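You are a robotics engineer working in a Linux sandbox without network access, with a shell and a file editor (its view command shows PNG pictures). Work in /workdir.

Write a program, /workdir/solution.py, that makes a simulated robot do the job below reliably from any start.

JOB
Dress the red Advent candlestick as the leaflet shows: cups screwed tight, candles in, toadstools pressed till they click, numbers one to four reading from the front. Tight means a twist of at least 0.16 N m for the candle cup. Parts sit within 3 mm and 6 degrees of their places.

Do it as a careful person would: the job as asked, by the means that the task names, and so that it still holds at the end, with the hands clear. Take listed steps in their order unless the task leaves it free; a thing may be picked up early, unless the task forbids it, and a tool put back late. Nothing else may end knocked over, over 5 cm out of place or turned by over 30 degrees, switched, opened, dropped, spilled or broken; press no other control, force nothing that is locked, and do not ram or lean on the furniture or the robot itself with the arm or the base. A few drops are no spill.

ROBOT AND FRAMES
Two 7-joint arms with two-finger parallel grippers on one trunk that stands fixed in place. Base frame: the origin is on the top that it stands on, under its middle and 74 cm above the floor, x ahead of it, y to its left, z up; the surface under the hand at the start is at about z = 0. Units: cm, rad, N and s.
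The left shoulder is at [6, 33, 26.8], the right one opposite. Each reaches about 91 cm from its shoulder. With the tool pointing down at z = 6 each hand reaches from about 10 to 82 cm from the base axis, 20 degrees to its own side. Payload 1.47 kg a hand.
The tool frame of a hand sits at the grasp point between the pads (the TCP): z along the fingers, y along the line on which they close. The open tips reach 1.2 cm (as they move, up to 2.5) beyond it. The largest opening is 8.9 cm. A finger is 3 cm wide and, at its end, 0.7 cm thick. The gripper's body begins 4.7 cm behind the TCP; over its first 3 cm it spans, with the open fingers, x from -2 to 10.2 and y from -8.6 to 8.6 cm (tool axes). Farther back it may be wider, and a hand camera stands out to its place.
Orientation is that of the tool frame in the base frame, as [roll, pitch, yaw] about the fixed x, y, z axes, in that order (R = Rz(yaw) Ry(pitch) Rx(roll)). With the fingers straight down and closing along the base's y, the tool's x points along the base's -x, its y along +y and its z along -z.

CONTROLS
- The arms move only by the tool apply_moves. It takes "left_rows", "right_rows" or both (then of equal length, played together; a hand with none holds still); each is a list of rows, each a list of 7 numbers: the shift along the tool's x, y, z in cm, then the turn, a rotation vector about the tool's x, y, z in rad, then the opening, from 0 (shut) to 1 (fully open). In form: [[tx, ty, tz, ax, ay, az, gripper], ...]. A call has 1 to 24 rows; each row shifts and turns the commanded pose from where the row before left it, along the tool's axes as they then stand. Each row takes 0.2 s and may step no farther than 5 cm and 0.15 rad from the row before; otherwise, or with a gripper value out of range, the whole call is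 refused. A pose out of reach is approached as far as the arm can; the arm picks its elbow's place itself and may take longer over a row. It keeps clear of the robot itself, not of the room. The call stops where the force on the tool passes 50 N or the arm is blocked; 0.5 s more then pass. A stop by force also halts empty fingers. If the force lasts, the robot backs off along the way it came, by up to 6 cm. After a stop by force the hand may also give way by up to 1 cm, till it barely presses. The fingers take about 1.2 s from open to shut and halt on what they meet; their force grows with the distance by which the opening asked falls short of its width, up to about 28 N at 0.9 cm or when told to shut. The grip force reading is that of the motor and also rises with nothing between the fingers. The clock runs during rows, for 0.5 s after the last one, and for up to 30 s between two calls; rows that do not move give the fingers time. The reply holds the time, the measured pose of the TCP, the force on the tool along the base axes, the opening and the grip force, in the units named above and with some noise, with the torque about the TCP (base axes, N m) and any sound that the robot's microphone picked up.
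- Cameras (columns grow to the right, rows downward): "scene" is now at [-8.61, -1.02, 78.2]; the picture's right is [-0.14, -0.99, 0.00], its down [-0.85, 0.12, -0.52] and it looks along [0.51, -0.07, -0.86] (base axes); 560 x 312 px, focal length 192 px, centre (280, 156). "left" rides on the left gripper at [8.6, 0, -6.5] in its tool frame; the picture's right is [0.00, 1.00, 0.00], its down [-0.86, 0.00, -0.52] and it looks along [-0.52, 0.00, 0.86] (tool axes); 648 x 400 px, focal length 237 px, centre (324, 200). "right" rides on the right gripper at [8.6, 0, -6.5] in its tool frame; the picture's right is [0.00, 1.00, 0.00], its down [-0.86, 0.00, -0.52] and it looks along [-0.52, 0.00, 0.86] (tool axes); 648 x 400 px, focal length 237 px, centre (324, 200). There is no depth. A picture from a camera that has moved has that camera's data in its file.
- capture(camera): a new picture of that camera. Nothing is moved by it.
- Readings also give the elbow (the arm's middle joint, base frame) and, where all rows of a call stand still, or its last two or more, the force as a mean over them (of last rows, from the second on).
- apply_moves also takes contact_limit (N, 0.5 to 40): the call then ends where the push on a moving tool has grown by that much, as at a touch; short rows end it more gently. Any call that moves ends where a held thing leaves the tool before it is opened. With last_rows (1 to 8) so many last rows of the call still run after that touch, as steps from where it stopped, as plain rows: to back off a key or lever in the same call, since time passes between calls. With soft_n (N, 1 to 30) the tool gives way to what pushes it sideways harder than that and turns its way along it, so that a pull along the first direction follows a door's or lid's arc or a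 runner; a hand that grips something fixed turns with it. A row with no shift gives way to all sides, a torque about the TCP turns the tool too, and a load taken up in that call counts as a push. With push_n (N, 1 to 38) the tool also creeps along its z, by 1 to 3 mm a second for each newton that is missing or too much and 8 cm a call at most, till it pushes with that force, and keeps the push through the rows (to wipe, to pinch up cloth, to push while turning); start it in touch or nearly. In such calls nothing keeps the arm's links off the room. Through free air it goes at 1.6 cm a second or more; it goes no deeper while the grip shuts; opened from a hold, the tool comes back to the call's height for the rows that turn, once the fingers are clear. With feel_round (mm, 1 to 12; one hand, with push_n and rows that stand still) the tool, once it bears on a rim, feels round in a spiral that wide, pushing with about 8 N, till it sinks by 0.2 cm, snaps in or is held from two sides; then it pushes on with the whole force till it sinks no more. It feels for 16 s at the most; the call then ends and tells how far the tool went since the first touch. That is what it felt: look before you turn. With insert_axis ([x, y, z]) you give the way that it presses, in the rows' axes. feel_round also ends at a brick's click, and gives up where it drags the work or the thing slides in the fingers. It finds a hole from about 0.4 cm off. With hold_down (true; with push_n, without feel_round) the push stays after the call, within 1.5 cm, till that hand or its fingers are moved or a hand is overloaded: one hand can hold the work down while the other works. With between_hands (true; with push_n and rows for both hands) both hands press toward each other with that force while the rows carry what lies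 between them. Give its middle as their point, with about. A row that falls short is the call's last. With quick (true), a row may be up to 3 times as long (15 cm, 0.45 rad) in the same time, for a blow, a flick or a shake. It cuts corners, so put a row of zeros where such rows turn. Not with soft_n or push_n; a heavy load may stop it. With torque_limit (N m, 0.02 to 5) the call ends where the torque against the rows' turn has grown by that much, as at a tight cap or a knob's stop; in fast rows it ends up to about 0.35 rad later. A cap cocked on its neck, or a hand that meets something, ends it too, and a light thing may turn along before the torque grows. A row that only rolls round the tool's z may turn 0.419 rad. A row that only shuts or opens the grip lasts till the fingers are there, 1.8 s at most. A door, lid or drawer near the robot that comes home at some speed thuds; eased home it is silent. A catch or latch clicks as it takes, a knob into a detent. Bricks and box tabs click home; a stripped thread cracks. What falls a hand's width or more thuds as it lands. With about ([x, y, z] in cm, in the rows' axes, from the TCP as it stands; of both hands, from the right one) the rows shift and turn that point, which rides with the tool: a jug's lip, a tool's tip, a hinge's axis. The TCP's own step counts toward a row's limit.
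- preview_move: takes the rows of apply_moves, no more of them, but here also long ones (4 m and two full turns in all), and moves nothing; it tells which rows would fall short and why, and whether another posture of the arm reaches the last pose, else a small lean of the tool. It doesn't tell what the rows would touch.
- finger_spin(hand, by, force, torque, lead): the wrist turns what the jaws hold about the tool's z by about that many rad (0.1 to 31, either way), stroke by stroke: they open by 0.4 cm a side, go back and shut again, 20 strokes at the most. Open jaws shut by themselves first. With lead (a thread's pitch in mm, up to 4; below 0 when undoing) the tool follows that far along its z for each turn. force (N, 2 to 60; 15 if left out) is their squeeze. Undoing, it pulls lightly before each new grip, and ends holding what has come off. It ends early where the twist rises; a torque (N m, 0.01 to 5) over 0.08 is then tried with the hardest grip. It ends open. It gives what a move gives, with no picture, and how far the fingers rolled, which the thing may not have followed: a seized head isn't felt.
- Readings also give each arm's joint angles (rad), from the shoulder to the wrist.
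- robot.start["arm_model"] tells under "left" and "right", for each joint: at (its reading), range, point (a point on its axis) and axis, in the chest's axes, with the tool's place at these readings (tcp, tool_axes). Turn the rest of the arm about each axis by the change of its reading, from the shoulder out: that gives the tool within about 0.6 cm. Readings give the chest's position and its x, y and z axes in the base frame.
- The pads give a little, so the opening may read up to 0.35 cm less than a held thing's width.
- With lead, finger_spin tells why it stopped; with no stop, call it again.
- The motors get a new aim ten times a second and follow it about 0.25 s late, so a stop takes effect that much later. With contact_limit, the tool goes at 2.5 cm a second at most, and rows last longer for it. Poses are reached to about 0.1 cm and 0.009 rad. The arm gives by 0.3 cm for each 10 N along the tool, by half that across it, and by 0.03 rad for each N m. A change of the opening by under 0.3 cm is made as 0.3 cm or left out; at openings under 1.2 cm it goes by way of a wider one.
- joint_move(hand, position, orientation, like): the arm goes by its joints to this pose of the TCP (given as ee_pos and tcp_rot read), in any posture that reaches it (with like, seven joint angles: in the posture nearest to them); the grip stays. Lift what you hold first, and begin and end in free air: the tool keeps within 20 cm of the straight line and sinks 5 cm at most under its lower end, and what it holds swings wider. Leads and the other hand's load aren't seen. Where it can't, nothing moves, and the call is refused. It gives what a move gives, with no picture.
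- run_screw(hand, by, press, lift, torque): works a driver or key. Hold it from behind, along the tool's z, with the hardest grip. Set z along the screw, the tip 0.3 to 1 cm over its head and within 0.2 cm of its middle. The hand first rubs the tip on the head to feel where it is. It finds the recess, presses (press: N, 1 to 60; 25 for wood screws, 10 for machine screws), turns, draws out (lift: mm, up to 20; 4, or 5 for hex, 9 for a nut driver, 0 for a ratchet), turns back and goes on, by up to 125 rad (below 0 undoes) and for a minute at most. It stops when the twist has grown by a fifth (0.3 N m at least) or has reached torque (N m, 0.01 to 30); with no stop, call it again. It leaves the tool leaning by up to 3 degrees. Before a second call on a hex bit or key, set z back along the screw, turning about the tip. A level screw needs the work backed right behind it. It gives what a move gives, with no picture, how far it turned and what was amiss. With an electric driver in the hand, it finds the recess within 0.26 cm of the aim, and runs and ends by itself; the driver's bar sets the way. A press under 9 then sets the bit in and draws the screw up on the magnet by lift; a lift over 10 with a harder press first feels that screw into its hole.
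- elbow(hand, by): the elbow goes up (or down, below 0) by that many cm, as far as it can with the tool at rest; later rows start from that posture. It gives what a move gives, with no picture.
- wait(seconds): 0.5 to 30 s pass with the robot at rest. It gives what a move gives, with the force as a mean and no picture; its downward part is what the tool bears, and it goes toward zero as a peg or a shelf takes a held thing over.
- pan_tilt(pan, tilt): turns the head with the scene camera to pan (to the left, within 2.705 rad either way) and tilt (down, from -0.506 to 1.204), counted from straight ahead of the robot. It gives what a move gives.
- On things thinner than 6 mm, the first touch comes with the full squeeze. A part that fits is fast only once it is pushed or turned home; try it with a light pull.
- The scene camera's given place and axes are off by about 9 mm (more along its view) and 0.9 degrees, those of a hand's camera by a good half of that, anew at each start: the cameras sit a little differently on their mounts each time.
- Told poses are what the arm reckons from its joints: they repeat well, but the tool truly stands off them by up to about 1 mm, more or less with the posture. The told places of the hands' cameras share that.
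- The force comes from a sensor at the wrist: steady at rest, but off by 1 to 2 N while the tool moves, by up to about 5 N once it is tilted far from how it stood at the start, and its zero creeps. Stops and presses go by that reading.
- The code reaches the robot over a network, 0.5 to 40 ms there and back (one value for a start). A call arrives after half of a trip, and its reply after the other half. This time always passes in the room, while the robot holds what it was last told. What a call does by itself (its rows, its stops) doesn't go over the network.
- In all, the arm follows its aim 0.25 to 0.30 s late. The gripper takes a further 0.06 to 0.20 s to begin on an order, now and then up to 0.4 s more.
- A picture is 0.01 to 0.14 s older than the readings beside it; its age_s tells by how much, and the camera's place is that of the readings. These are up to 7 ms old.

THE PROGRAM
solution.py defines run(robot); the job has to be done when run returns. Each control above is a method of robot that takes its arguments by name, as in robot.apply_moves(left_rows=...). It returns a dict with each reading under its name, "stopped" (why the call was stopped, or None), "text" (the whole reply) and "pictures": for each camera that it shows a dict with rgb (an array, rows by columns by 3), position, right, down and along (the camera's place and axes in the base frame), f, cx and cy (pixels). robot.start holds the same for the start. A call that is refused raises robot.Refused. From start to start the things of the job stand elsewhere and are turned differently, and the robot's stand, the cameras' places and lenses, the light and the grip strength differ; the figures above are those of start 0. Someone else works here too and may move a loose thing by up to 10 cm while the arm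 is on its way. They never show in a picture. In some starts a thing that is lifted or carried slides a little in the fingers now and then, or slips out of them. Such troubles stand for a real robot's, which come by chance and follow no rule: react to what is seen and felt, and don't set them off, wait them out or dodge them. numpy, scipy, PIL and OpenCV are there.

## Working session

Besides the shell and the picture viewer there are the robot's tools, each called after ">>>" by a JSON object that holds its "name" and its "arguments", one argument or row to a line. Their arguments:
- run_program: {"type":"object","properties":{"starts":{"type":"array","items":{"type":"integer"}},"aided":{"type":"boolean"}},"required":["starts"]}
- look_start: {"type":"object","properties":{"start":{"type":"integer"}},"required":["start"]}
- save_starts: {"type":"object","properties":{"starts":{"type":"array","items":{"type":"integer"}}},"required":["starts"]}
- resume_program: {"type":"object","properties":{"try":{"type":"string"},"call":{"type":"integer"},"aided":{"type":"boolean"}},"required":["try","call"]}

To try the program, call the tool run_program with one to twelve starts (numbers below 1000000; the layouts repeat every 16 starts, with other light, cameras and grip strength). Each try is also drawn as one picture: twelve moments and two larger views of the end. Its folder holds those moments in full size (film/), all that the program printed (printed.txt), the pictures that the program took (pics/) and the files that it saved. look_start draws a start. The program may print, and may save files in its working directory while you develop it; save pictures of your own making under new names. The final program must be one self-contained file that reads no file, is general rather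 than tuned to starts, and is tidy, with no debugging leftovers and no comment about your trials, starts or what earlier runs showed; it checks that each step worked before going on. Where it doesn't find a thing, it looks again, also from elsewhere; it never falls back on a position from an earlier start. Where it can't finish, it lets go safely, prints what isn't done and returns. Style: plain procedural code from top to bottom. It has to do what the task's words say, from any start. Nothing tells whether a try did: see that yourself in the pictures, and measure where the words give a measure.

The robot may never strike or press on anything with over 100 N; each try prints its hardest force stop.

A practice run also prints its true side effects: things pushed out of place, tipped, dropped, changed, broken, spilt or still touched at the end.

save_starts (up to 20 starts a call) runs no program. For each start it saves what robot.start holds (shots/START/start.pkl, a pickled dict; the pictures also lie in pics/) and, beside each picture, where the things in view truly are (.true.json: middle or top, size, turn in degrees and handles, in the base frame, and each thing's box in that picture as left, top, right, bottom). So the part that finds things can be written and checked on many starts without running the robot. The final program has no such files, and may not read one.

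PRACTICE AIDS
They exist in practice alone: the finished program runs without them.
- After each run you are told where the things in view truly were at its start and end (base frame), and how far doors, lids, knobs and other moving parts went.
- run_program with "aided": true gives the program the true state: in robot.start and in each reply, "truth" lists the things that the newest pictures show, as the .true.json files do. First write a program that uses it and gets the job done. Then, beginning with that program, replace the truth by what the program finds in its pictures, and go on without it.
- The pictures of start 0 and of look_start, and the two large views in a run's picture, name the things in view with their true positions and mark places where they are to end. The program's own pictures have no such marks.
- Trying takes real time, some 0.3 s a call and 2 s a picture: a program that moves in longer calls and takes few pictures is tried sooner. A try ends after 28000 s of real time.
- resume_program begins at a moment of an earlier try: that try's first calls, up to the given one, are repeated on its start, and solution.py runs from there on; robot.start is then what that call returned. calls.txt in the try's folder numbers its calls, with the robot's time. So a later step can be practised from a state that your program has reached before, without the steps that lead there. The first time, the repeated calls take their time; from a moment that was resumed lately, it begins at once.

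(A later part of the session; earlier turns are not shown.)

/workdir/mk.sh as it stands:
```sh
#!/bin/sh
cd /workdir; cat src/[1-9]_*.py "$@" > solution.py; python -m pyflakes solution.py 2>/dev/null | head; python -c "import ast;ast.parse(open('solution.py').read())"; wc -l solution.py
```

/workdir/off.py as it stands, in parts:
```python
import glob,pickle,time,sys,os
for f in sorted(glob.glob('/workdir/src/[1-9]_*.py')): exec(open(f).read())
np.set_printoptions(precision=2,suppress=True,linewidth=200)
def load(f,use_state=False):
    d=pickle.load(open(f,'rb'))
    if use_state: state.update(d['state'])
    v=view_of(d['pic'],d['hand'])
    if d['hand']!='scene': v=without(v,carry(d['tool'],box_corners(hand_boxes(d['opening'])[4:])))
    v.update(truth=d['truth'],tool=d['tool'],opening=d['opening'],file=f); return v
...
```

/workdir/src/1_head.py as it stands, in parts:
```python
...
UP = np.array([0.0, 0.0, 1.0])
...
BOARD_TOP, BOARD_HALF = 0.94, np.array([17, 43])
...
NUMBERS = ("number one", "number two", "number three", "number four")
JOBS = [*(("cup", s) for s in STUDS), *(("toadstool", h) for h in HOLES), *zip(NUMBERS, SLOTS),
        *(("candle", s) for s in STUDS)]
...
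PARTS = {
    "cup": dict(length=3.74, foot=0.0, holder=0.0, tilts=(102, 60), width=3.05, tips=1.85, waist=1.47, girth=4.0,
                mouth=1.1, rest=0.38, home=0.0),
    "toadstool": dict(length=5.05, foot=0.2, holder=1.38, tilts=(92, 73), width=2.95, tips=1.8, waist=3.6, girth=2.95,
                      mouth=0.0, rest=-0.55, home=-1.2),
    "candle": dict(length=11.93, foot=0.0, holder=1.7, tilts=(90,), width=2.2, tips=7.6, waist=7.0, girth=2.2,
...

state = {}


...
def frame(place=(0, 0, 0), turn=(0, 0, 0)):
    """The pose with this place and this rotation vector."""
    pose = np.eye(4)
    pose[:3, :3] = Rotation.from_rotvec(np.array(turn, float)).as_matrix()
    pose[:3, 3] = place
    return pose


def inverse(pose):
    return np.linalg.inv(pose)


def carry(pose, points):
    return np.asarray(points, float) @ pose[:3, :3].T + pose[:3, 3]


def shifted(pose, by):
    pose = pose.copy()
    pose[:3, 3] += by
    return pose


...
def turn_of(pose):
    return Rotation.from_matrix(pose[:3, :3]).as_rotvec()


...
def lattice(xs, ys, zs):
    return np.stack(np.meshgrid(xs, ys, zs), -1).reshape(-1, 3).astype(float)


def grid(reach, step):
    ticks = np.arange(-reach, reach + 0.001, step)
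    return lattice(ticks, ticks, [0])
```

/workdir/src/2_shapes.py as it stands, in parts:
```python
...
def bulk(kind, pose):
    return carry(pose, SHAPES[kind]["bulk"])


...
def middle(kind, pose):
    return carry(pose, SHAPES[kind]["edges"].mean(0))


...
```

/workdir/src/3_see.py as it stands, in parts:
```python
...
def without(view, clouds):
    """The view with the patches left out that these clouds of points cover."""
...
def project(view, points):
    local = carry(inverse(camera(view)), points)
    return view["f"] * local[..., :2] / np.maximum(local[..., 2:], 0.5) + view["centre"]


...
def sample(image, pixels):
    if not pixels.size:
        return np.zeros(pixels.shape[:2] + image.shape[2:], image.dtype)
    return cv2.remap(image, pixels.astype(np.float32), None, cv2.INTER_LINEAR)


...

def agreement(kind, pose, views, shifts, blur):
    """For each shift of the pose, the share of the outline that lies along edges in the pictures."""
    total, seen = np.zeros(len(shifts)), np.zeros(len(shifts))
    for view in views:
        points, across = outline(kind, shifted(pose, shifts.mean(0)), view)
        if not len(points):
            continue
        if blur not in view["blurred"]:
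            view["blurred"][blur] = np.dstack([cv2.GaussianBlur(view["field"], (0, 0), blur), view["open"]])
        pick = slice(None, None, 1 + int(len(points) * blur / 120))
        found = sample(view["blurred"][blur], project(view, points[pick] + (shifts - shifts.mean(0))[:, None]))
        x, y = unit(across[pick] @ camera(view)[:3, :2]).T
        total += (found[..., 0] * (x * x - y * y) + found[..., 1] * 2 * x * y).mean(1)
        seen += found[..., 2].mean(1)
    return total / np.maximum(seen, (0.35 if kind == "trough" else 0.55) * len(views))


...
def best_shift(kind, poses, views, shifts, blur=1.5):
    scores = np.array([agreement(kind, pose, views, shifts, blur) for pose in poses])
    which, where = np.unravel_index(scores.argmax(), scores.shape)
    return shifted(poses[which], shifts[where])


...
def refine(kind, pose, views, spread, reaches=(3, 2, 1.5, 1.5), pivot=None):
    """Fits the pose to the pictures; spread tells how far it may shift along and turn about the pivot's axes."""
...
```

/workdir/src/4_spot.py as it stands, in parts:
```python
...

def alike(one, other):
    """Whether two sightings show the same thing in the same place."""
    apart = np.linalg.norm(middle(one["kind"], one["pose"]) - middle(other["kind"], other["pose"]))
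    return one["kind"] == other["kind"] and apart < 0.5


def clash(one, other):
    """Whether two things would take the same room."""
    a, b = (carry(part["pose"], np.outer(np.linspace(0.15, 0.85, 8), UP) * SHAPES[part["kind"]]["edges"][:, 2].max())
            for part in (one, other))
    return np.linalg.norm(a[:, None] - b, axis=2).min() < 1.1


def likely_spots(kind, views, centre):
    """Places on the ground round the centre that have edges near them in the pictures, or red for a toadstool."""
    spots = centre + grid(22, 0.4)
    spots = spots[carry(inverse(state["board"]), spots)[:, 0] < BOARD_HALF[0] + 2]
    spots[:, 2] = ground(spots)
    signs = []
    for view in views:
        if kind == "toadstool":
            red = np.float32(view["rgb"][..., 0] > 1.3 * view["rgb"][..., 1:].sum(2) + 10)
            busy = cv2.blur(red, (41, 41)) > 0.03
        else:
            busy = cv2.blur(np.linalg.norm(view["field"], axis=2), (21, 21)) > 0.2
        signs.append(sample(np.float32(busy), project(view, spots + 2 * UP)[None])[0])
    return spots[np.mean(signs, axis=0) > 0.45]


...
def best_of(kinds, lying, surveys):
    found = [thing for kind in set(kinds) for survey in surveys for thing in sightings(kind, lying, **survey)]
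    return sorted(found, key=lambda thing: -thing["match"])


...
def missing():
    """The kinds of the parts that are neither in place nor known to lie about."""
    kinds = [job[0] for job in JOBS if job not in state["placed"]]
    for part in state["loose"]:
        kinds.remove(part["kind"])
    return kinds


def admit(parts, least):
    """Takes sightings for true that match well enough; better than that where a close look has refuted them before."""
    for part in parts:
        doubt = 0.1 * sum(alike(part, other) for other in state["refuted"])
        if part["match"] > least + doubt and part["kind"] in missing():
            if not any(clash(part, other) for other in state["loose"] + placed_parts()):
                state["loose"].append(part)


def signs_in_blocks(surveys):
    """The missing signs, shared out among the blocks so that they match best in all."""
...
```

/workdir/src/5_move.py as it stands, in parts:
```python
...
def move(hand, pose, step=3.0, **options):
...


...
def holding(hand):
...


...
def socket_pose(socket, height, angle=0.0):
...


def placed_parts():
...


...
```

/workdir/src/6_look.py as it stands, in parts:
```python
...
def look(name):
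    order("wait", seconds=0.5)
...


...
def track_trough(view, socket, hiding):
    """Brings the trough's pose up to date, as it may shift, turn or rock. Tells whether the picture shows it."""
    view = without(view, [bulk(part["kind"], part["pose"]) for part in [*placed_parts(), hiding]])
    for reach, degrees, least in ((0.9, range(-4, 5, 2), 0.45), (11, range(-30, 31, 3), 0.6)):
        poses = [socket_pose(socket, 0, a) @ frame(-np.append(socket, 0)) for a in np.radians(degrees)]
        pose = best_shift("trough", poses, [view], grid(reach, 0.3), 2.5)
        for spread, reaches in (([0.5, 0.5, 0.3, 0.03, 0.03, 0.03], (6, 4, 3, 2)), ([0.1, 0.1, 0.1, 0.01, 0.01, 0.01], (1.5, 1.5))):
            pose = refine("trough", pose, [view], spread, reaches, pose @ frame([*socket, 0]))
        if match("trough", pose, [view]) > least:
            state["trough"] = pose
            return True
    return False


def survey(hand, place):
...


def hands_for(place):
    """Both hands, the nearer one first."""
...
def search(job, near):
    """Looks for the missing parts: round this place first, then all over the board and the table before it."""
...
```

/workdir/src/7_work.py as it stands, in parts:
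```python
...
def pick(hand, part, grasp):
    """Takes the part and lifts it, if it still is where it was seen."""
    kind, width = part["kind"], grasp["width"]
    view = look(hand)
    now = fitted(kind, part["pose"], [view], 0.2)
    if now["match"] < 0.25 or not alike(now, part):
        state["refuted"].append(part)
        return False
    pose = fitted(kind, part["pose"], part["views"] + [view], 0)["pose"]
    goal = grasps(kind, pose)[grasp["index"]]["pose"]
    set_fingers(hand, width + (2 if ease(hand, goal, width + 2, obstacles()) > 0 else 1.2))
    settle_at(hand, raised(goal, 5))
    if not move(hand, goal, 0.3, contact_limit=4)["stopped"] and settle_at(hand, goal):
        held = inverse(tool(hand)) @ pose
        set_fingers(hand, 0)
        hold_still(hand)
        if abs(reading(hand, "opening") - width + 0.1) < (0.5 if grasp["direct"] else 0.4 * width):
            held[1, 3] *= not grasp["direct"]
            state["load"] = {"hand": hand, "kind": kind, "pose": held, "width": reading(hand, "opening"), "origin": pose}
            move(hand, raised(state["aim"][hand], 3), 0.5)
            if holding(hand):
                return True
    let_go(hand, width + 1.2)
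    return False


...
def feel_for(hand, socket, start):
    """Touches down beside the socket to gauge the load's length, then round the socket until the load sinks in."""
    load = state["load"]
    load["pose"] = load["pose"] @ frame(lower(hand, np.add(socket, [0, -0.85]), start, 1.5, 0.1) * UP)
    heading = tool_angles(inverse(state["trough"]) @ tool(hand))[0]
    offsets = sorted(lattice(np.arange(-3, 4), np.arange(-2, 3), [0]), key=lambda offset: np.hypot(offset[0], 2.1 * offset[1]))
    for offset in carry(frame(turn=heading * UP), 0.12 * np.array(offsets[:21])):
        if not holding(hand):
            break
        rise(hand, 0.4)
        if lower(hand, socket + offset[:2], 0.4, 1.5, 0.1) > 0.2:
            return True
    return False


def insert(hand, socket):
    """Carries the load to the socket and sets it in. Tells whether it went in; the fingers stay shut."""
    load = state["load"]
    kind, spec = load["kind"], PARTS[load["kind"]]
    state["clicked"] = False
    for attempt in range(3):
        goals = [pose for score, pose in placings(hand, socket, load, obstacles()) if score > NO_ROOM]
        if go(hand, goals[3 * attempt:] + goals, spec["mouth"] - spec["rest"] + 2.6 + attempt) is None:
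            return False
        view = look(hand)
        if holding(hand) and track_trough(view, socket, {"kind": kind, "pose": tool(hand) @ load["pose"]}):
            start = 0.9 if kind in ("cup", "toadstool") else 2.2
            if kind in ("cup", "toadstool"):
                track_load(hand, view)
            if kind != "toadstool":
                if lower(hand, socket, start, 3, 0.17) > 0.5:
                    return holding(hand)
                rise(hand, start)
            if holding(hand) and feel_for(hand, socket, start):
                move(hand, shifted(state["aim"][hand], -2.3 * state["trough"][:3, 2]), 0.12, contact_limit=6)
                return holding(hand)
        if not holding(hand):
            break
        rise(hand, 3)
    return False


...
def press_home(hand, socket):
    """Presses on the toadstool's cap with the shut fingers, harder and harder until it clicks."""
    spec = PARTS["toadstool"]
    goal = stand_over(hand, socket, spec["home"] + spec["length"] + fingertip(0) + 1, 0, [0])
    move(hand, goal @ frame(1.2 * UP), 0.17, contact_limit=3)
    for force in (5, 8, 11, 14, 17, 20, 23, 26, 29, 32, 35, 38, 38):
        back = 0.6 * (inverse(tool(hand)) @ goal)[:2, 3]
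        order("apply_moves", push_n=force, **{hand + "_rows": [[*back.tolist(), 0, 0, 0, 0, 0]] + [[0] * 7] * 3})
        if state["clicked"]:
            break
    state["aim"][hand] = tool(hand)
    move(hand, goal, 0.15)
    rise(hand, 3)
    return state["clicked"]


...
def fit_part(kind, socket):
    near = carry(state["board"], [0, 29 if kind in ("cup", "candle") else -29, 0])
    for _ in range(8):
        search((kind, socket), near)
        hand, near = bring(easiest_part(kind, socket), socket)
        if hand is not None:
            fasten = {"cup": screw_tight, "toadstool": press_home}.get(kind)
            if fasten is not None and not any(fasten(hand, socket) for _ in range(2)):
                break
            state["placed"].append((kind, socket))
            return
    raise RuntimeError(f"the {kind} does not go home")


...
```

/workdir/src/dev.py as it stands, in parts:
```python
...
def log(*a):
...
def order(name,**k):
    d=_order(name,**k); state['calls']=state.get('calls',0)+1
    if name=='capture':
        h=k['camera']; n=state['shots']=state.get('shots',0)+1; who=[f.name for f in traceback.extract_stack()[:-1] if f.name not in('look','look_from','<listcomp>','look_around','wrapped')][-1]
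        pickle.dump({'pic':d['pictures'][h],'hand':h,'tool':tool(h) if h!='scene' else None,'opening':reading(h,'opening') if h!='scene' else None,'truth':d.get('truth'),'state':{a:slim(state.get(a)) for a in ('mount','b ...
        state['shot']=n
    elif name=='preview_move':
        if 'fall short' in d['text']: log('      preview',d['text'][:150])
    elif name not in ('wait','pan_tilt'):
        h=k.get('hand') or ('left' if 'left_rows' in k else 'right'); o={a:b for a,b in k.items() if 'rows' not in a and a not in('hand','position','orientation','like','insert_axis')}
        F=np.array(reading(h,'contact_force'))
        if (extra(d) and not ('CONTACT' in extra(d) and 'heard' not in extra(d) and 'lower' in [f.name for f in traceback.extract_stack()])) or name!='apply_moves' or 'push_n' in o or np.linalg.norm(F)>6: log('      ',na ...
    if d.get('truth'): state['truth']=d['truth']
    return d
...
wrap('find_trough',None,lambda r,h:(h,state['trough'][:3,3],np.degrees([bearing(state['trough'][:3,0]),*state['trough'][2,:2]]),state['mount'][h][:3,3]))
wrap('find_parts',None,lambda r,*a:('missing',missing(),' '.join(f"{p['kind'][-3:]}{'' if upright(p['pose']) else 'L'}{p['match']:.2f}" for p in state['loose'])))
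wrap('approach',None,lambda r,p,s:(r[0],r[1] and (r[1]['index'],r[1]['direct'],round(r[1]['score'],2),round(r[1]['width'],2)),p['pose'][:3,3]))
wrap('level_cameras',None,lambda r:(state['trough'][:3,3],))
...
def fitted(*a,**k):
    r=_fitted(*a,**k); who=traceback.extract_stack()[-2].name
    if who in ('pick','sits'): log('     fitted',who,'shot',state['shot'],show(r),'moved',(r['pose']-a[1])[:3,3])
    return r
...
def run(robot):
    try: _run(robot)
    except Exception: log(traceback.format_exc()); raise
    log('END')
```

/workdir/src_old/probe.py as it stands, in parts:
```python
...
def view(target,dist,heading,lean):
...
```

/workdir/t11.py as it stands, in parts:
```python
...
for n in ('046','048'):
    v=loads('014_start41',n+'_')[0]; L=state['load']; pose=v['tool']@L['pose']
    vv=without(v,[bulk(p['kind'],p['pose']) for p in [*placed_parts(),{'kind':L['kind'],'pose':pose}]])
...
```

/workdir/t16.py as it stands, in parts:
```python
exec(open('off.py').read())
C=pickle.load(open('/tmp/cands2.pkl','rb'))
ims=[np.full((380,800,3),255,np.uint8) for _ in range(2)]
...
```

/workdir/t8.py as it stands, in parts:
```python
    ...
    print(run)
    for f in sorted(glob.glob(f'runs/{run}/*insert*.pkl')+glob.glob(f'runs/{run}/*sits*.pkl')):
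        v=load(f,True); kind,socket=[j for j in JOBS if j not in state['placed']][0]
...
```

View /tmp/a.png

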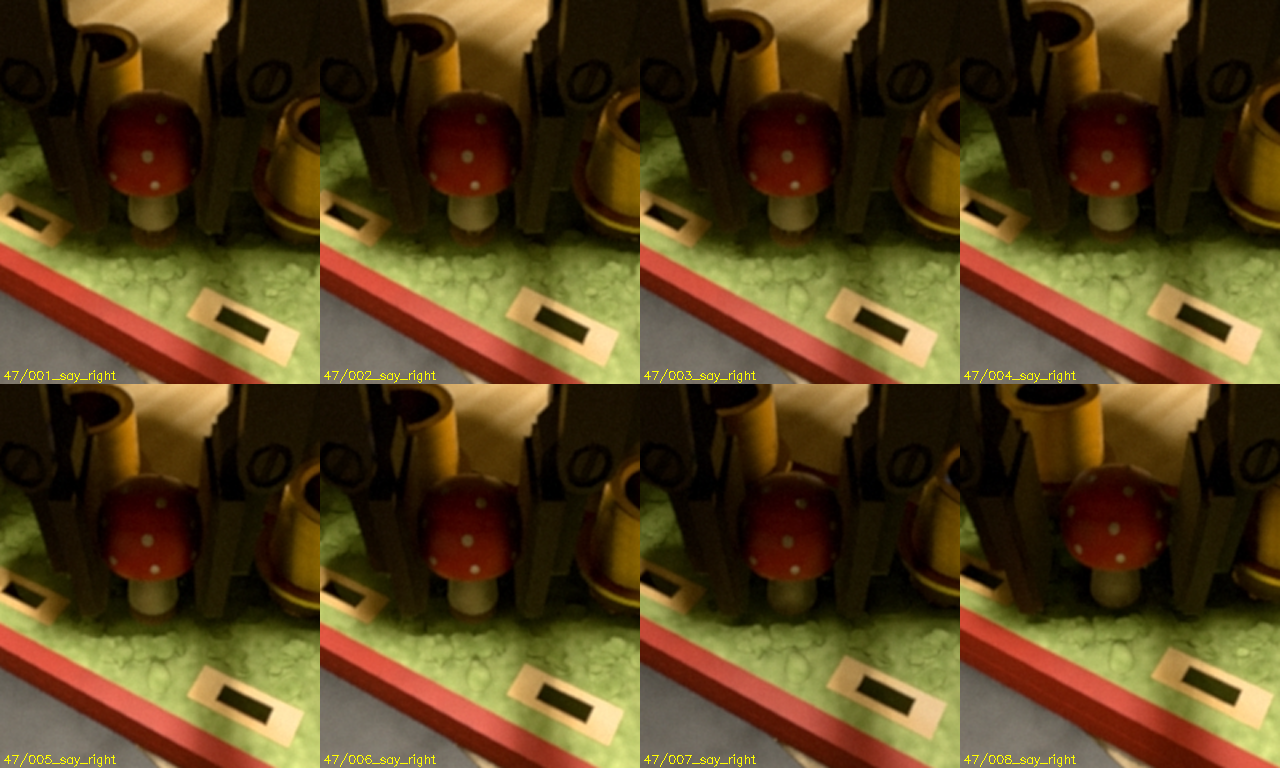

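```bash
cd /workdir; cat > ed.py <<'EOF'
def sub(f,a,b):
    f='/workdir/src/'+{1:'1_head',2:'2_shapes',3:'3_see',4:'4_spot',5:'5_move',6:'6_look',7:'7_work',0:'dev'}[f]+'.py'
    s=open(f).read(); assert s.count(a)==1,(f,a,s.count(a)); open(f,'w').write(s.replace(a,b))
def fn(f,name,text):
    import re
    f='/workdir/src/'+{1:'1_head',2:'2_shapes',3:'3_see',4:'4_spot',5:'5_move',6:'6_look',7:'7_work',0:'dev'}[f]+'.py'
    s=open(f).read(); m=re.search(r'^def '+name+r'\(.*?(?=\n\n\n\S|\Z)',s,re.S|re.M); assert m,name
    end=m.end(); text=text.strip('\n')
    if not text: end+=3
    open(f,'w').write(s[:m.start()]+text+('\n' if m.end()==len(s) else '')+s[end:])
EOF
python - <<'EOF'
exec(open('/workdir/ed.py').read())
sub(3,'def agreement(kind, pose, views, shifts, blur):','def agreement(kind, pose, views, shifts, blur, least_seen=None):')
sub(3,'''    return total / np.maximum(seen, (0.35 if kind == "trough" else 0.55) * len(views))''','''    return total / np.maximum(seen, (least_seen or (0.35 if kind == "trough" else 0.55)) * len(views))''')
fn(3,'match','''
def match(kind, pose, views, least_seen=None):
    return agreement(kind, pose, views, np.zeros((1, 3)), 0.5, least_seen)[0]
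''')
sub(6,'for reach, degrees, least in ((0.9, range(-4, 5, 2), 0.45), (11, range(-30, 31, 3), 0.6)):','for reach, degrees, least_seen in ((0.9, range(-4, 5, 2), 0.12), (11, range(-30, 31, 3), 0.3)):')
sub(6,'if match("trough", pose, [view]) > least:','if match("trough", pose, [view], least_seen) > 0.57:')
sub(1,'''state = {}
''','''# Bounds on the logarithms of red over green and green over blue, taking the board for grey.
COLOURS = {"cup": ((-0.1, 0.6), (0.8, 9)), "toadstool": ((0.6, -9), (9, 9)), "candle": ((-0.3, -0.3), (0.3, 0.7))}

state = {}
''')
sub(1,'''mouth=0.0, rest=-0.55, home=-1.2),''','''mouth=0.0, rest=-1.2, home=-1.2),''')
sub(4,'''def alike(one, other):''','''def colours_at(points, views):
    """The logarithms of the colours that the views show at these points."""
    found = [(view, project(view, points)[None]) for view in views]
    return np.log(6 + np.concatenate([sample(view["rgb"], at)[sample(view["open"], at) > 0.99] for view, at in found]))


def right_colour(part):
    if part["kind"] not in COLOURS:
        return True
    core = lattice([-0.6, 0, 0.6], [-0.6, 0, 0.6], PARTS[part["kind"]]["waist"] + np.array([0, 0.4, 0.8]))
    board = carry(state["board"], lattice(range(-15, 16, 2), range(-41, 42, 2), [0]))
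    inside, grey = colours_at(carry(part["pose"], core), part["views"]), colours_at(board, part["views"])
    if not len(inside) or not len(grey):
        return False
    low, high = COLOURS[part["kind"]]
    tints = np.median(np.diff(grey), axis=0) - np.diff(inside)
    return ((tints > low) & (tints < high)).all(1).mean() > 0.55


def alike(one, other):''')
EOF
cat > t17.py <<'EOF'
exec(open('off.py').read().replace("exec(open(f).read())","exec(open(f).read().replace('.all(1).mean() > 0.55','.all(1).mean()'))"))
C=pickle.load(open('/tmp/cands2.pkl','rb')); last=None; R={}
for c in C:
    if c['files']!=last: views=[load(f,True) for f in c['files']]; last=c['files']
    if c['kind'] in COLOURS and (c['good'] or c['near'][0]!=c['kind'] or c['near'][1]>3): R.setdefault((c['kind'],c['lying'],bool(c['good'])),[]).append((right_colour({**c,'views':views}),c['match']))
for k in sorted(R): a=np.array(R[k],float); print(k,len(a),np.percentile(a[:,0],[0,5,25,50,75,95,100]),'best match passing',a[a[:,0]>.55,1].max(initial=0).round(2))
M=[]
for run in ('014_start41','014_start47','014_start32'):
    for f in sorted(glob.glob(f'runs/{run}/*insert*.pkl')+glob.glob(f'runs/{run}/*sits*.pkl')):
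        v=load(f,True); L=state['load']; k,s=[j for j in JOBS if j not in state['placed']][0]
        hid={'kind':k,'pose':v['tool']@L['pose'] if L else socket_pose(s,PARTS[k]['rest'])}
        ok=track_trough(v,s,hid); vv=without(v,[bulk(p['kind'],p['pose']) for p in [*placed_parts(),hid]])
        M.append(round(float(match('trough',state['trough'],[vv],0.12)),2)*(1 if ok else -1))
print(M)
EOF
python t17.py
```

```text
('candle', 1, False) 189 [0.   0.   0.69 1.   1.   1.   1.  ] best match passing 0.74
('cup', 0, False) 77 [0.   0.01 0.09 0.17 0.33 0.59 0.88] best match passing 0.52
('cup', 0, True) 44 [0.38 0.51 0.77 0.87 0.96 0.98 0.99] best match passing 0.84
('cup', 1, False) 46 [0.   0.   0.   0.01 0.05 0.59 0.89] best match passing 0.28
('toadstool', 0, False) 72 [0.   0.   0.   0.37 0.5  0.64 0.79] best match passing 0.63
('toadstool', 0, True) 21 [0.78 0.81 0.83 0.9  0.94 0.95 0.96] best match passing 0.72
('toadstool', 1, False) 105 [0.   0.   0.01 0.02 0.08 0.35 0.94] best match passing 0.29
('toadstool', 1, True) 10 [0.84 0.86 0.87 0.89 0.93 0.96 0.97] best match passing 0.57
[0.84, 0.87, 0.91, 0.87, 0.86, 0.87, 0.88, 0.9, 0.87, 0.86, 0.89, 0.85, 0.9, 0.83, 0.87, -0.73, -0.76, -0.85, -0.8, -0.81, 0.86, -0.79, 0.82, -0.81, -0.85, -0.86, -0.8, -0.84, -0.84, -0.82, -0.85, -0.75, -0.84, -0.78, 0.83, -0.83, -0.73, -0.72, -0.78, 0.83, 0.85, 0.87, 0.88, 0.88, 0.88, 0.88, 0.89, 0.89, 0.88, 0.85, 0.87, 0.9, 0.85, 0.88, 0.9, 0.83, 0.83, 0.81, 0.82]
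```

```bash
cd /workdir; cat > t18.py <<'EOF'
exec(open('off.py').read())
for f in sorted(glob.glob('runs/014_start41/*insert*.pkl'))[8:14]:
    v=load(f,True); L=state['load']; k,socket=[j for j in JOBS if j not in state['placed']][0]
    view=without(v,[bulk(p['kind'],p['pose']) for p in [*placed_parts(),{'kind':k,'pose':v['tool']@L['pose']}]])
    poses = [socket_pose(socket, 0, a) @ frame(-np.append(socket, 0)) for a in np.radians(range(-4,5,2))]
    def show(tag,p): d=inverse(socket_pose(socket,0))@p@frame([*socket,0]); print('  ',tag,d[:3,3],np.degrees(turn_of(d)),round(match('trough',p,[view],.12),2))
    print(f); show('was',state['trough'])
    pose=best_shift("trough", poses, [view], grid(.9, 0.3), 2.5); show('shift',pose)
    for spread, reaches in (([0.5, 0.5, 0.3, 0.03, 0.03, 0.03], (6, 4, 3, 2)), ([0.1, 0.1, 0.1, 0.01, 0.01, 0.01], (1.5, 1.5))):
        pose = refine("trough", pose, [view], spread, reaches, pose @ frame([*socket, 0])); show('ref',pose)
    pose=state['trough']
    for spread, reaches in (([0.5, 0.5, 0.3, 0.03, 0.03, 0.03], (6, 4, 3, 2)), ([0.1, 0.1, 0.1, 0.01, 0.01, 0.01], (1.5, 1.5))):
        pose = refine("trough", pose, [view], spread, reaches, pose @ frame([*socket, 0])); 
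    show('direct',pose)
EOF
python t18.py
```

```text
runs/014_start41/046_insert_right.pkl
   was [ 0.  0. -0.] [-0. -0. -0.] 0.73
   shift [ 0.01 -0.67 -0.  ] [-0. -0. -0.] 0.7
   ref [-0.13 -0.92  0.14] [0.38 0.43 0.07] 0.45
   ref [-0.13 -0.92  0.14] [0.38 0.45 0.09] 0.45
   direct [-0.06 -0.02 -0.05] [-0.01 -0.2  -0.19] 0.79
runs/014_start41/047_insert_right.pkl
   was [ 0.  0. -0.] [-0. -0. -0.] 0.76
   shift [ 0.01 -0.67 -0.  ] [-0. -0. -0.] 0.7
   ref [-0.11 -0.9   0.12] [ 0.94 -0.47  0.02] 0.42
   ref [-0.11 -0.9   0.12] [ 1.01 -0.5   0.02] 0.4
   direct [-0.05 -0.01 -0.06] [ 0.2  -0.25 -0.23] 0.84
runs/014_start41/048_insert_right.pkl
   was [ 0.  0. -0.] [-0. -0. -0.] 0.85
   shift [ 0.01 -0.67 -0.  ] [-0. -0. -0.] 0.65
   ref [-0.08 -0.91  0.06] [ 0.74 -0.19  0.06] 0.34
   ref [-0.08 -0.92  0.06] [ 0.8  -0.2   0.06] 0.34
   direct [-0.04 -0.03 -0.08] [ 0.21 -0.16 -0.19] 0.82
runs/014_start41/054_insert_right.pkl
   was [ 0.  0. -0.] [-0. -0. -0.] 0.8
   shift [ 0.01 -0.67 -0.  ] [-0. -0. -0.] 0.73
   ref [-0.13 -0.92  0.13] [0.75 0.04 0.12] 0.45
   ref [-0.14 -0.92  0.14] [0.82 0.04 0.14] 0.46
   direct [-0.06 -0.02 -0.09] [ 0.28 -0.16 -0.15] 0.83
runs/014_start41/055_insert_right.pkl
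   was [ 0.  0. -0.] [-0. -0. -0.] 0.81
   shift [ 0.01 -0.67 -0.  ] [-0. -0. -0.] 0.67
   ref [-0.07 -0.93  0.01] [ 0.28 -0.07 -0.05] 0.37
   ref [-0.07 -0.93  0.01] [ 0.33 -0.08 -0.1 ] 0.36
   direct [-0.04 -0.01 -0.08] [ 0.44 -0.41 -0.18] 0.82
runs/014_start41/056_insert_right.pkl
   was [ 0.  0. -0.] [-0. -0. -0.] 0.82
   shift [-0. -0.  0.] [-0.  0.  2.] 0.69
   ref [-0.05 -0.01 -0.07] [ 0.26 -0.34 -0.15] 0.87
   ref [-0.05 -0.01 -0.07] [ 0.27 -0.4  -0.21] 0.87
   direct [-0.05 -0.01 -0.06] [ 0.18 -0.52 -0.25] 0.87
```

```bash
cd /workdir; python - <<'EOF'
exec(open('/workdir/ed.py').read())
fn(6,'track_trough','''
def trough_round(view, socket, reach, degrees):
    """The trough's pose, with the socket within reach of where it was and turned about it by one of the degrees."""
    poses = [socket_pose(socket, 0, angle) @ frame(-np.append(socket, 0)) for angle in np.radians(degrees)]
    pose = best_shift("trough", poses, [view], grid(reach, 0.3), 2.5)
    for spread, reaches in (([0.5, 0.5, 0.3, 0.03, 0.03, 0.03], (6, 4, 3, 2)), ([0.1, 0.1, 0.1, 0.01, 0.01, 0.01], (1.5, 1.5))):
        pose = refine("trough", pose, [view], spread, reaches, pose @ frame([*socket, 0]))
    return pose


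def track_trough(view, socket, hiding):
    """Brings the trough's pose up to date, as it may shift, turn or rock. Tells whether the picture shows it."""
    view = without(view, [bulk(part["kind"], part["pose"]) for part in [*placed_parts(), hiding]])
    poses = [trough_round(view, socket, 0, [0]), trough_round(view, socket, 0.9, range(-4, 5, 2))]
    scores = [match("trough", pose, [view], 0.12) for pose in poses]
    if max(scores) < 0.7:
        poses.append(trough_round(view, socket, 11, range(-30, 31, 3)))
        scores.append(match("trough", poses[-1], [view], 0.25))
    if max(scores) > 0.55:
        state["trough"] = poses[np.argmax(scores)]
    return max(scores) > 0.55
''')
sub(1,'"toadstool": ((0.6, -9), (9, 9))','"toadstool": ((0.9, -9), (9, 9))')
sub(4,'.all(1).mean() > 0.55','.all(1).mean() > 0.3')
EOF
sed -i 's/all(1).mean() > 0.55/all(1).mean() > 0.3/; s/a\[:,0\]>.55/a[:,0]>.3/' t17.py; python t17.py
```

```text
('candle', 1, False) 189 [0.   0.   0.69 1.   1.   1.   1.  ] best match passing 0.74
('cup', 0, False) 77 [0.   0.01 0.09 0.17 0.33 0.59 0.88] best match passing 0.52
('cup', 0, True) 44 [0.38 0.51 0.77 0.87 0.96 0.98 0.99] best match passing 0.84
('cup', 1, False) 46 [0.   0.   0.   0.01 0.05 0.59 0.89] best match passing 0.31
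('toadstool', 0, False) 72 [0.   0.   0.   0.19 0.29 0.38 0.47] best match passing 0.64
('toadstool', 0, True) 21 [0.68 0.72 0.77 0.81 0.85 0.93 0.94] best match passing 0.72
('toadstool', 1, False) 105 [0.   0.   0.   0.   0.01 0.23 0.74] best match passing 0.29
('toadstool', 1, True) 10 [0.73 0.74 0.74 0.77 0.85 0.88 0.89] best match passing 0.57
[0.84, 0.87, 0.91, 0.87, 0.86, 0.87, 0.88, 0.9, 0.87, 0.86, 0.89, 0.85, 0.9, 0.83, 0.87, 0.79, 0.84, 0.83, 0.83, 0.83, 0.86, 0.79, 0.84, 0.82, 0.89, 0.86, 0.81, 0.83, 0.84, 0.85, 0.89, 0.79, 0.83, 0.78, 0.83, 0.84, 0.78, 0.75, 0.79, 0.83, 0.85, 0.87, 0.88, 0.88, 0.88, 0.88, 0.89, 0.89, 0.88, 0.85, 0.87, 0.9, 0.85, 0.88, 0.9, 0.83, 0.83, 0.81, 0.82]
```

```bash
cd /workdir; python - <<'EOF'
exec(open('/workdir/ed.py').read())
sub(1,'''# Bounds on the logarithms of red over green and green over blue, taking the board for grey.
COLOURS = {"cup": ((-0.1, 0.6), (0.8, 9)), "toadstool": ((0.9, -9), (9, 9)), "candle": ((-0.3, -0.3), (0.3, 0.7))}
''','''# Bounds on the logarithms of red over green and of green over blue, with the board taken for grey,
# and the share of a part that has to lie within them.
COLOURS = {"cup": ((-0.1, 0.6), (0.8, 9), 0.3), "toadstool": ((0.9, -9), (9, 9), 0.55),
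           "candle": ((-0.3, -0.3), (0.3, 0.7), 0.4)}
''')
sub(4,'low, high = COLOURS[part["kind"]]','low, high, share = COLOURS[part["kind"]]')
sub(4,'.all(1).mean() > 0.3','.all(1).mean() > share')
sub(4,'< BOARD_HALF[0] + 2]','< BOARD_HALF[0] - 1.5]')
fn(4,'admit','''
def admit(parts, least):
    """Takes sightings for true that match well enough; better than that where a close look has refuted one before."""
    for part in parts:
        doubt = 0.06 * sum(other["kind"] == part["kind"] and clash(part, other) for other in state["refuted"])
        if part["match"] > least + doubt and part["kind"] in missing() and right_colour(part):
            if not any(clash(part, other) for other in state["loose"] + placed_parts()):
                state["loose"].append(part)
''')
fn(4,'alike','')
fn(4,'find_parts','''
def find_parts(surveys, lenience=0.0):
    """Adds the missing parts that the surveys show to the loose ones. Any long edge is half a lying candle."""
    admit(signs_in_blocks(surveys), 0.27 - lenience)
    admit(best_of(set(missing()) - set(NUMBERS), False, surveys), 0.5 - lenience)
    admit(best_of(set(missing()) - {"candle"}, True, surveys), 0.34 - lenience)
    admit(best_of(set(missing()) & {"candle"}, True, surveys), 0.56 - 2 * lenience)
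''')
fn(6,'search','''
def search(kind, near):
    """Looks for the missing parts: round this place first, then all over the board and the table before it."""
    places = [near] + [carry(state["board"], [x, y, 0]) for x in (0, -15) for y in (0, 29, -29)]
    for lenience in (0.0, 0.08):
        for place in places:
            for hand in hands_for(place):
                if kind not in missing():
                    return
                seen = survey(hand, place)
                if len(seen["views"]) > 1:
                    find_parts([seen], lenience)
                    break
''')
sub(7,'''if now["match"] < 0.25 or not alike(now, part):''','''if now["match"] < 0.25 or np.linalg.norm(middle(kind, now["pose"]) - middle(kind, part["pose"])) > 0.5:''')
sub(7,'''start, 1.5, 0.1) * UP)''','''start, 3, 0.1) * UP)''')
sub(7,'''0.4, 1.5, 0.1) > 0.2:''','''0.4, 3, 0.1) > 0.15:''')
sub(7,'''def insert(hand, socket):''','''def push_in(hand, forces):
    """Pushes the load on into its socket with each of these forces in turn, or until it clicks."""
    for force in forces:
        move(hand, shifted(state["aim"][hand], -2.6 * state["trough"][:3, 2]), 0.12, contact_limit=force)
        if state["clicked"] or not holding(hand):
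            break


def insert(hand, socket):''')
sub(7,'''                move(hand, shifted(state["aim"][hand], -2.3 * state["trough"][:3, 2]), 0.12, contact_limit=6)
''','''                push_in(hand, (10, 17, 24, 31, 37) if kind == "toadstool" else (4,))
''')
sub(7,'''spec["mouth"] - spec["rest"] + 2.6 + attempt)''','''spec["mouth"] - spec["rest"] + (2 if kind == "toadstool" else 2.6) + attempt)''')
fn(7,'sits','''
def stands_in(kind, socket, views):
    pose = best_shift(kind, [socket_pose(socket, PARTS[kind]["rest"])], views, np.outer(np.arange(-0.3, 0.91, 0.15), UP), 1.0)
    return fitted(kind, pose, views, 0)["match"] > 0.3


def sits(hand, kind, socket):
    """Whether the part is seen to stand in its socket, from where the hand is or else from all round."""
    view, pose = look(hand), socket_pose(socket, PARTS[kind]["rest"])
    track_trough(view, socket, {"kind": kind, "pose": pose})
    if stands_in(kind, socket, [view]) or state["clicked"]:
        return True
    state["placed"].append((kind, socket))
    views = survey(hand, pose[:3, 3])["views"]
    state["placed"].pop()
    return stands_in(kind, socket, views + [view])
''')
sub(7,'''    spec = PARTS["toadstool"]
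    goal''','''    if state["clicked"]:
        return True
    spec = PARTS["toadstool"]
    goal''')
sub(7,'search((kind, socket), near)','search(kind, near)')
sub(7,'not any(fasten(hand, socket) for _ in range(2))','not any(fasten(hand, socket) for _ in range(4))')
sub(0,"if who in ('pick','sits'): log('     fitted',who,'shot',state['shot'],show(r),'moved',(r['pose']-a[1])[:3,3])","if who in ('pick','stands_in'): log('     fitted',who,'shot',state['shot'],show(r),'moved',(r['pose']-a[1])[:3,3],(inverse(state['trough'])@r['pose'])[:3,3] if who!='pick' else '')")
sub(0,"if 'fall short' in d['text']: log('      preview',d['text'][:150])","pass")
sub(0,"(r[1]['index'],r[1]['direct'],round(r[1]['score'],2),round(r[1]['width'],2))","(r[1]['index'],r[1]['direct'],round(float(r[1]['score']),2),round(float(r[1]['width']),2))")
sub(0,"    log('END')","    log('END',[(t['name'],t['centre'],t['tilt']) for t in state.get('truth') or []][:0])")
EOF
./mk.sh src/dev.py
```

```text
1357 solution.py
```

>>> {"name": "run_program", "arguments": {
  "starts": [47,32,41,36],
  "aided": true
}}

```text
start 47: the program ran to its end; ended at 1519 s after 804 calls; force stops 1, the hardest at 56 N; side effects: none; picture: runs/016_start47/film.png
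truly, at the start (base frame, cm): candle trough middle [15.3, 1.8, 2.6], turned 105.0 degrees; advent candle middle [39.2, 28.7, 6.9], turned -89.0 degrees; advent candle middle [39.0, 37.2, 6.9], turned -89.0 degrees; advent candle middle [46.7, 28.8, 6.9], turned -89.0 degrees; advent candle middle [46.5, 37.3, 6.9], turned -89.0 degrees; number one sign middle [32.5, -31.0, 4.2], turned -89.0 degrees; number two sign middle [24.8, -22.6, 4.2], turned -89.0 degrees; number three sign middle [25.0, -31.1, 4.2], turned -89.0 degrees; number four sign middle [32.3, -22.5, 4.2], turned -89.0 degrees; candle cup middle [23.7, 28.4, 2.8], turned -89.0 degrees; candle cup middle [31.2, 28.5, 2.8], turned -89.0 degrees; candle cup middle [31.0, 37.0, 2.8], turned -89.0 degrees; wooden toadstool middle [40.7, -19.3, 3.6], turned -89.0 degrees; wooden toadstool middle [40.9, -26.3, 3.6], turned -89.0 degrees; wooden toadstool middle [41.0, -33.3, 3.6], turned -89.0 degrees; black craft board middle [36.8, 3.1, 1.6], turned -89.0 degrees
truly, at the end (base frame, cm): candle trough middle [15.0, 1.8, 2.7], turned 104.0 degrees; advent candle middle [39.2, 28.7, 6.9], turned -89.0 degrees; advent candle middle [39.0, 37.2, 6.9], turned -89.0 degrees; advent candle middle [46.7, 28.8, 6.9], turned -89.0 degrees; advent candle middle [46.5, 37.3, 6.9], turned -89.0 degrees; number one sign middle [20.7, -9.8, 6.0], turned 104.0 degrees; number two sign middle [18.6, -1.6, 5.9], turned 104.0 degrees; number three sign middle [16.6, 6.5, 5.9], turned 104.0 degrees; number four sign middle [32.2, -22.5, 4.2], turned -90.0 degrees; candle cup middle [15.9, -11.0, 5.5], turned -143.0 degrees; candle cup middle [11.8, 5.3, 5.4], turned -113.0 degrees; candle cup middle [13.8, -2.8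, 5.4], turned -127.0 degrees; candle cup middle [9.7, 13.5, 5.4], turned 160.0 degrees; wooden toadstool middle [18.0, -6.1, 5.2], turned -31.0 degrees; wooden toadstool middle [15.9, 2.0, 5.2], turned -35.0 degrees; wooden toadstool middle [13.9, 10.2, 5.1], turned 15.0 degrees
Stopped: the number four does not go home
Not done: number four, candle, candle, candle, candle

start 32: the program ran to its end; ended at 1250 s after 589 calls; force stops 0; side effects: none; picture: runs/016_start32/film.png
truly, at the start (base frame, cm): candle trough middle [33.5, -8.0, 3.1], turned 135.0 degrees; advent candle middle [40.0, 18.5, 6.9], turned -90.0 degrees; advent candle middle [40.0, 27.0, 6.9], turned -90.0 degrees; advent candle middle [47.5, 18.5, 6.9], turned -90.0 degrees; advent candle middle [47.5, 27.0, 6.9], turned -90.0 degrees; number one sign middle [32.0, -41.0, 4.2], turned -90.0 degrees; number two sign middle [24.5, -32.5, 4.2], turned -90.0 degrees; number three sign middle [24.5, -41.0, 4.2], turned -90.0 degrees; number four sign middle [32.0, -32.5, 4.2], turned -90.0 degrees; candle cup middle [22.6, 19.2, 2.8], turned -105.0 degrees; candle cup middle [24.5, 27.0, 2.8], turned -90.0 degrees; candle cup middle [31.7, 20.3, 2.8], turned -16.0 degrees; candle cup middle [32.0, 27.0, 2.8], turned -90.0 degrees; wooden toadstool middle [40.5, -29.5, 3.6], turned -90.0 degrees; wooden toadstool middle [40.5, -36.5, 3.6], turned -90.0 degrees; wooden toadstool middle [37.0, -45.9, 2.4], turned -142.0 degrees
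truly, at the end (base frame, cm): candle trough middle [33.3, -8.0, 3.1], turned 135.0 degrees; advent candle middle [40.9, -18.3, 11.7], turned -120.0 degrees; advent candle middle [28.9, -6.4, 11.7], turned -135.0 degrees; advent candle middle [34.9, -12.4, 11.7], turned -135.0 degrees; advent candle middle [23.1, -0.5, 11.7], turned -135.0 degrees; number two sign middle [38.4, -8.8, 6.0], turned 135.0 degrees; number three sign middle [32.5, -2.8, 6.0], turned 135.0 degrees; number four sign middle [26.5, 3.1, 6.0], turned 135.0 degrees; candle cup middle [34.9, -12.3, 6.0], turned -109.0 degrees; candle cup middle [29.0, -6.4, 6.0], turned -128.0 degrees; candle cup middle [40.8, -18.3, 6.0], turned -24.0 degrees; candle cup middle [23.0, -0.5, 6.0], turned -173.0 degrees; wooden toadstool middle [34.2, -7.1, 5.4], turned 75.0 degrees; wooden toadstool middle [28.3, -1.2, 5.4], turned 119.0 degrees
The candlestick is dressed.

start 41: the program ran to its end; ended at 1614 s after 908 calls; force stops 0; side effects: none; picture: runs/016_start41/film.png
truly, at the start (base frame, cm): candle trough middle [26.8, 6.2, 2.9], turned 152.0 degrees; advent candle middle [39.3, 30.8, 6.9], turned -89.0 degrees; advent candle middle [39.1, 39.3, 6.9], turned -89.0 degrees; advent candle middle [46.8, 31.0, 6.9], turned -89.0 degrees; advent candle middle [46.6, 39.5, 6.9], turned -89.0 degrees; number one sign middle [32.6, -28.8, 4.2], turned -89.0 degrees; number two sign middle [24.9, -20.5, 4.2], turned -89.0 degrees; number three sign middle [25.1, -29.0, 4.2], turned -89.0 degrees; number four sign middle [32.4, -20.3, 4.2], turned -89.0 degrees; candle cup middle [23.3, 29.1, 2.8], turned 149.0 degrees; candle cup middle [22.4, 37.5, 2.8], turned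 3.0 degrees; candle cup middle [31.3, 30.7, 2.8], turned -89.0 degrees; candle cup middle [32.2, 37.3, 2.8], turned 77.0 degrees; wooden toadstool middle [40.8, -17.1, 3.6], turned -89.0 degrees; wooden toadstool middle [41.0, -24.1, 3.6], turned -89.0 degrees; wooden toadstool middle [38.4, -30.8, 2.4], turned -93.0 degrees
truly, at the end (base frame, cm): candle trough middle [26.7, 6.2, 2.9], turned 152.0 degrees; advent candle middle [39.3, 30.9, 6.9], turned -89.0 degrees; advent candle middle [39.1, 39.4, 6.9], turned -89.0 degrees; advent candle middle [46.8, 31.0, 6.9], turned -89.0 degrees; advent candle middle [46.6, 39.5, 6.9], turned -89.0 degrees; number three sign middle [24.3, 10.8, 5.8], turned 153.0 degrees; number four sign middle [32.4, -20.3, 4.2], turned -89.0 degrees; candle cup middle [36.9, -1.4, 6.0], turned 129.0 degrees; candle cup middle [22.0, 6.4, 5.8], turned -64.0 degrees; candle cup middle [29.4, 2.5, 5.9], turned -111.0 degrees; candle cup middle [14.6, 10.3, 5.8], turned 26.0 degrees; wooden toadstool middle [34.7, 3.4, 5.4], turned -176.0 degrees; wooden toadstool middle [27.2, 7.3, 5.3], turned 47.0 degrees; wooden toadstool middle [19.8, 11.2, 5.2], turned 152.0 degrees
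Stopped: the number four does not go home
Not done: number four, candle, candle, candle, candle

start 36: the program ran to its end; ended at 1344 s after 637 calls; force stops 0; side effects: none; picture: runs/016_start36/film.png
truly, at the start (base frame, cm): candle trough middle [28.9, -0.3, 2.9], turned -176.0 degrees; advent candle middle [38.7, 27.2, 6.9], turned -90.0 degrees; advent candle middle [38.7, 35.7, 6.9], turned -90.0 degrees; advent candle middle [46.2, 27.2, 6.9], turned -90.0 degrees; advent candle middle [46.2, 35.7, 6.9], turned -90.0 degrees; number one sign middle [30.6, -32.3, 4.2], turned -90.0 degrees; number two sign middle [23.2, -23.7, 4.2], turned -90.0 degrees; number three sign middle [23.1, -32.2, 4.2], turned -90.0 degrees; number four sign middle [30.7, -23.8, 4.2], turned -90.0 degrees; candle cup middle [24.7, 28.9, 2.8], turned 6.0 degrees; candle cup middle [23.2, 35.8, 2.8], turned -90.0 degrees; candle cup middle [30.7, 27.2, 2.8], turned -90.0 degrees; candle cup middle [30.7, 35.7, 2.8], turned -90.0 degrees; wooden toadstool middle [36.3, -20.2, 2.4], turned -99.0 degrees; wooden toadstool middle [39.1, -27.8, 3.6], turned -90.0 degrees; wooden toadstool middle [39.1, -34.8, 3.6], turned -90.0 degrees
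truly, at the end (base frame, cm): candle trough middle [28.8, -0.1, 2.9], turned -176.0 degrees; advent candle middle [41.5, -1.3, 11.7], turned -116.0 degrees; advent candle middle [24.7, -2.4, 11.5], turned -146.0 degrees; advent candle middle [33.0, -1.9, 11.6], turned -131.0 degrees; advent candle middle [16.3, -3.0, 11.5], turned -161.0 degrees; number two sign middle [32.8, 3.2, 5.9], turned -177.0 degrees; number three sign middle [24.4, 2.6, 5.8], turned -177.0 degrees; number four sign middle [16.0, 2.1, 5.7], turned -176.0 degrees; candle cup middle [33.1, -1.8, 5.9], turned -27.0 degrees; candle cup middle [24.7, -2.4, 5.9], turned -155.0 degrees; candle cup middle [41.5, -1.3, 6.0], turned -97.0 degrees; candle cup middle [16.4, -2.9, 5.8], turned 160.0 degrees; wooden toadstool middle [20.3, 0.5, 5.2], turned 168.0 degrees; wooden toadstool middle [37.1, 1.6, 5.4], turned -101.0 degrees; wooden toadstool middle [28.7, 1.1, 5.3], turned -83.0 degrees
The candlestick is dressed.
```

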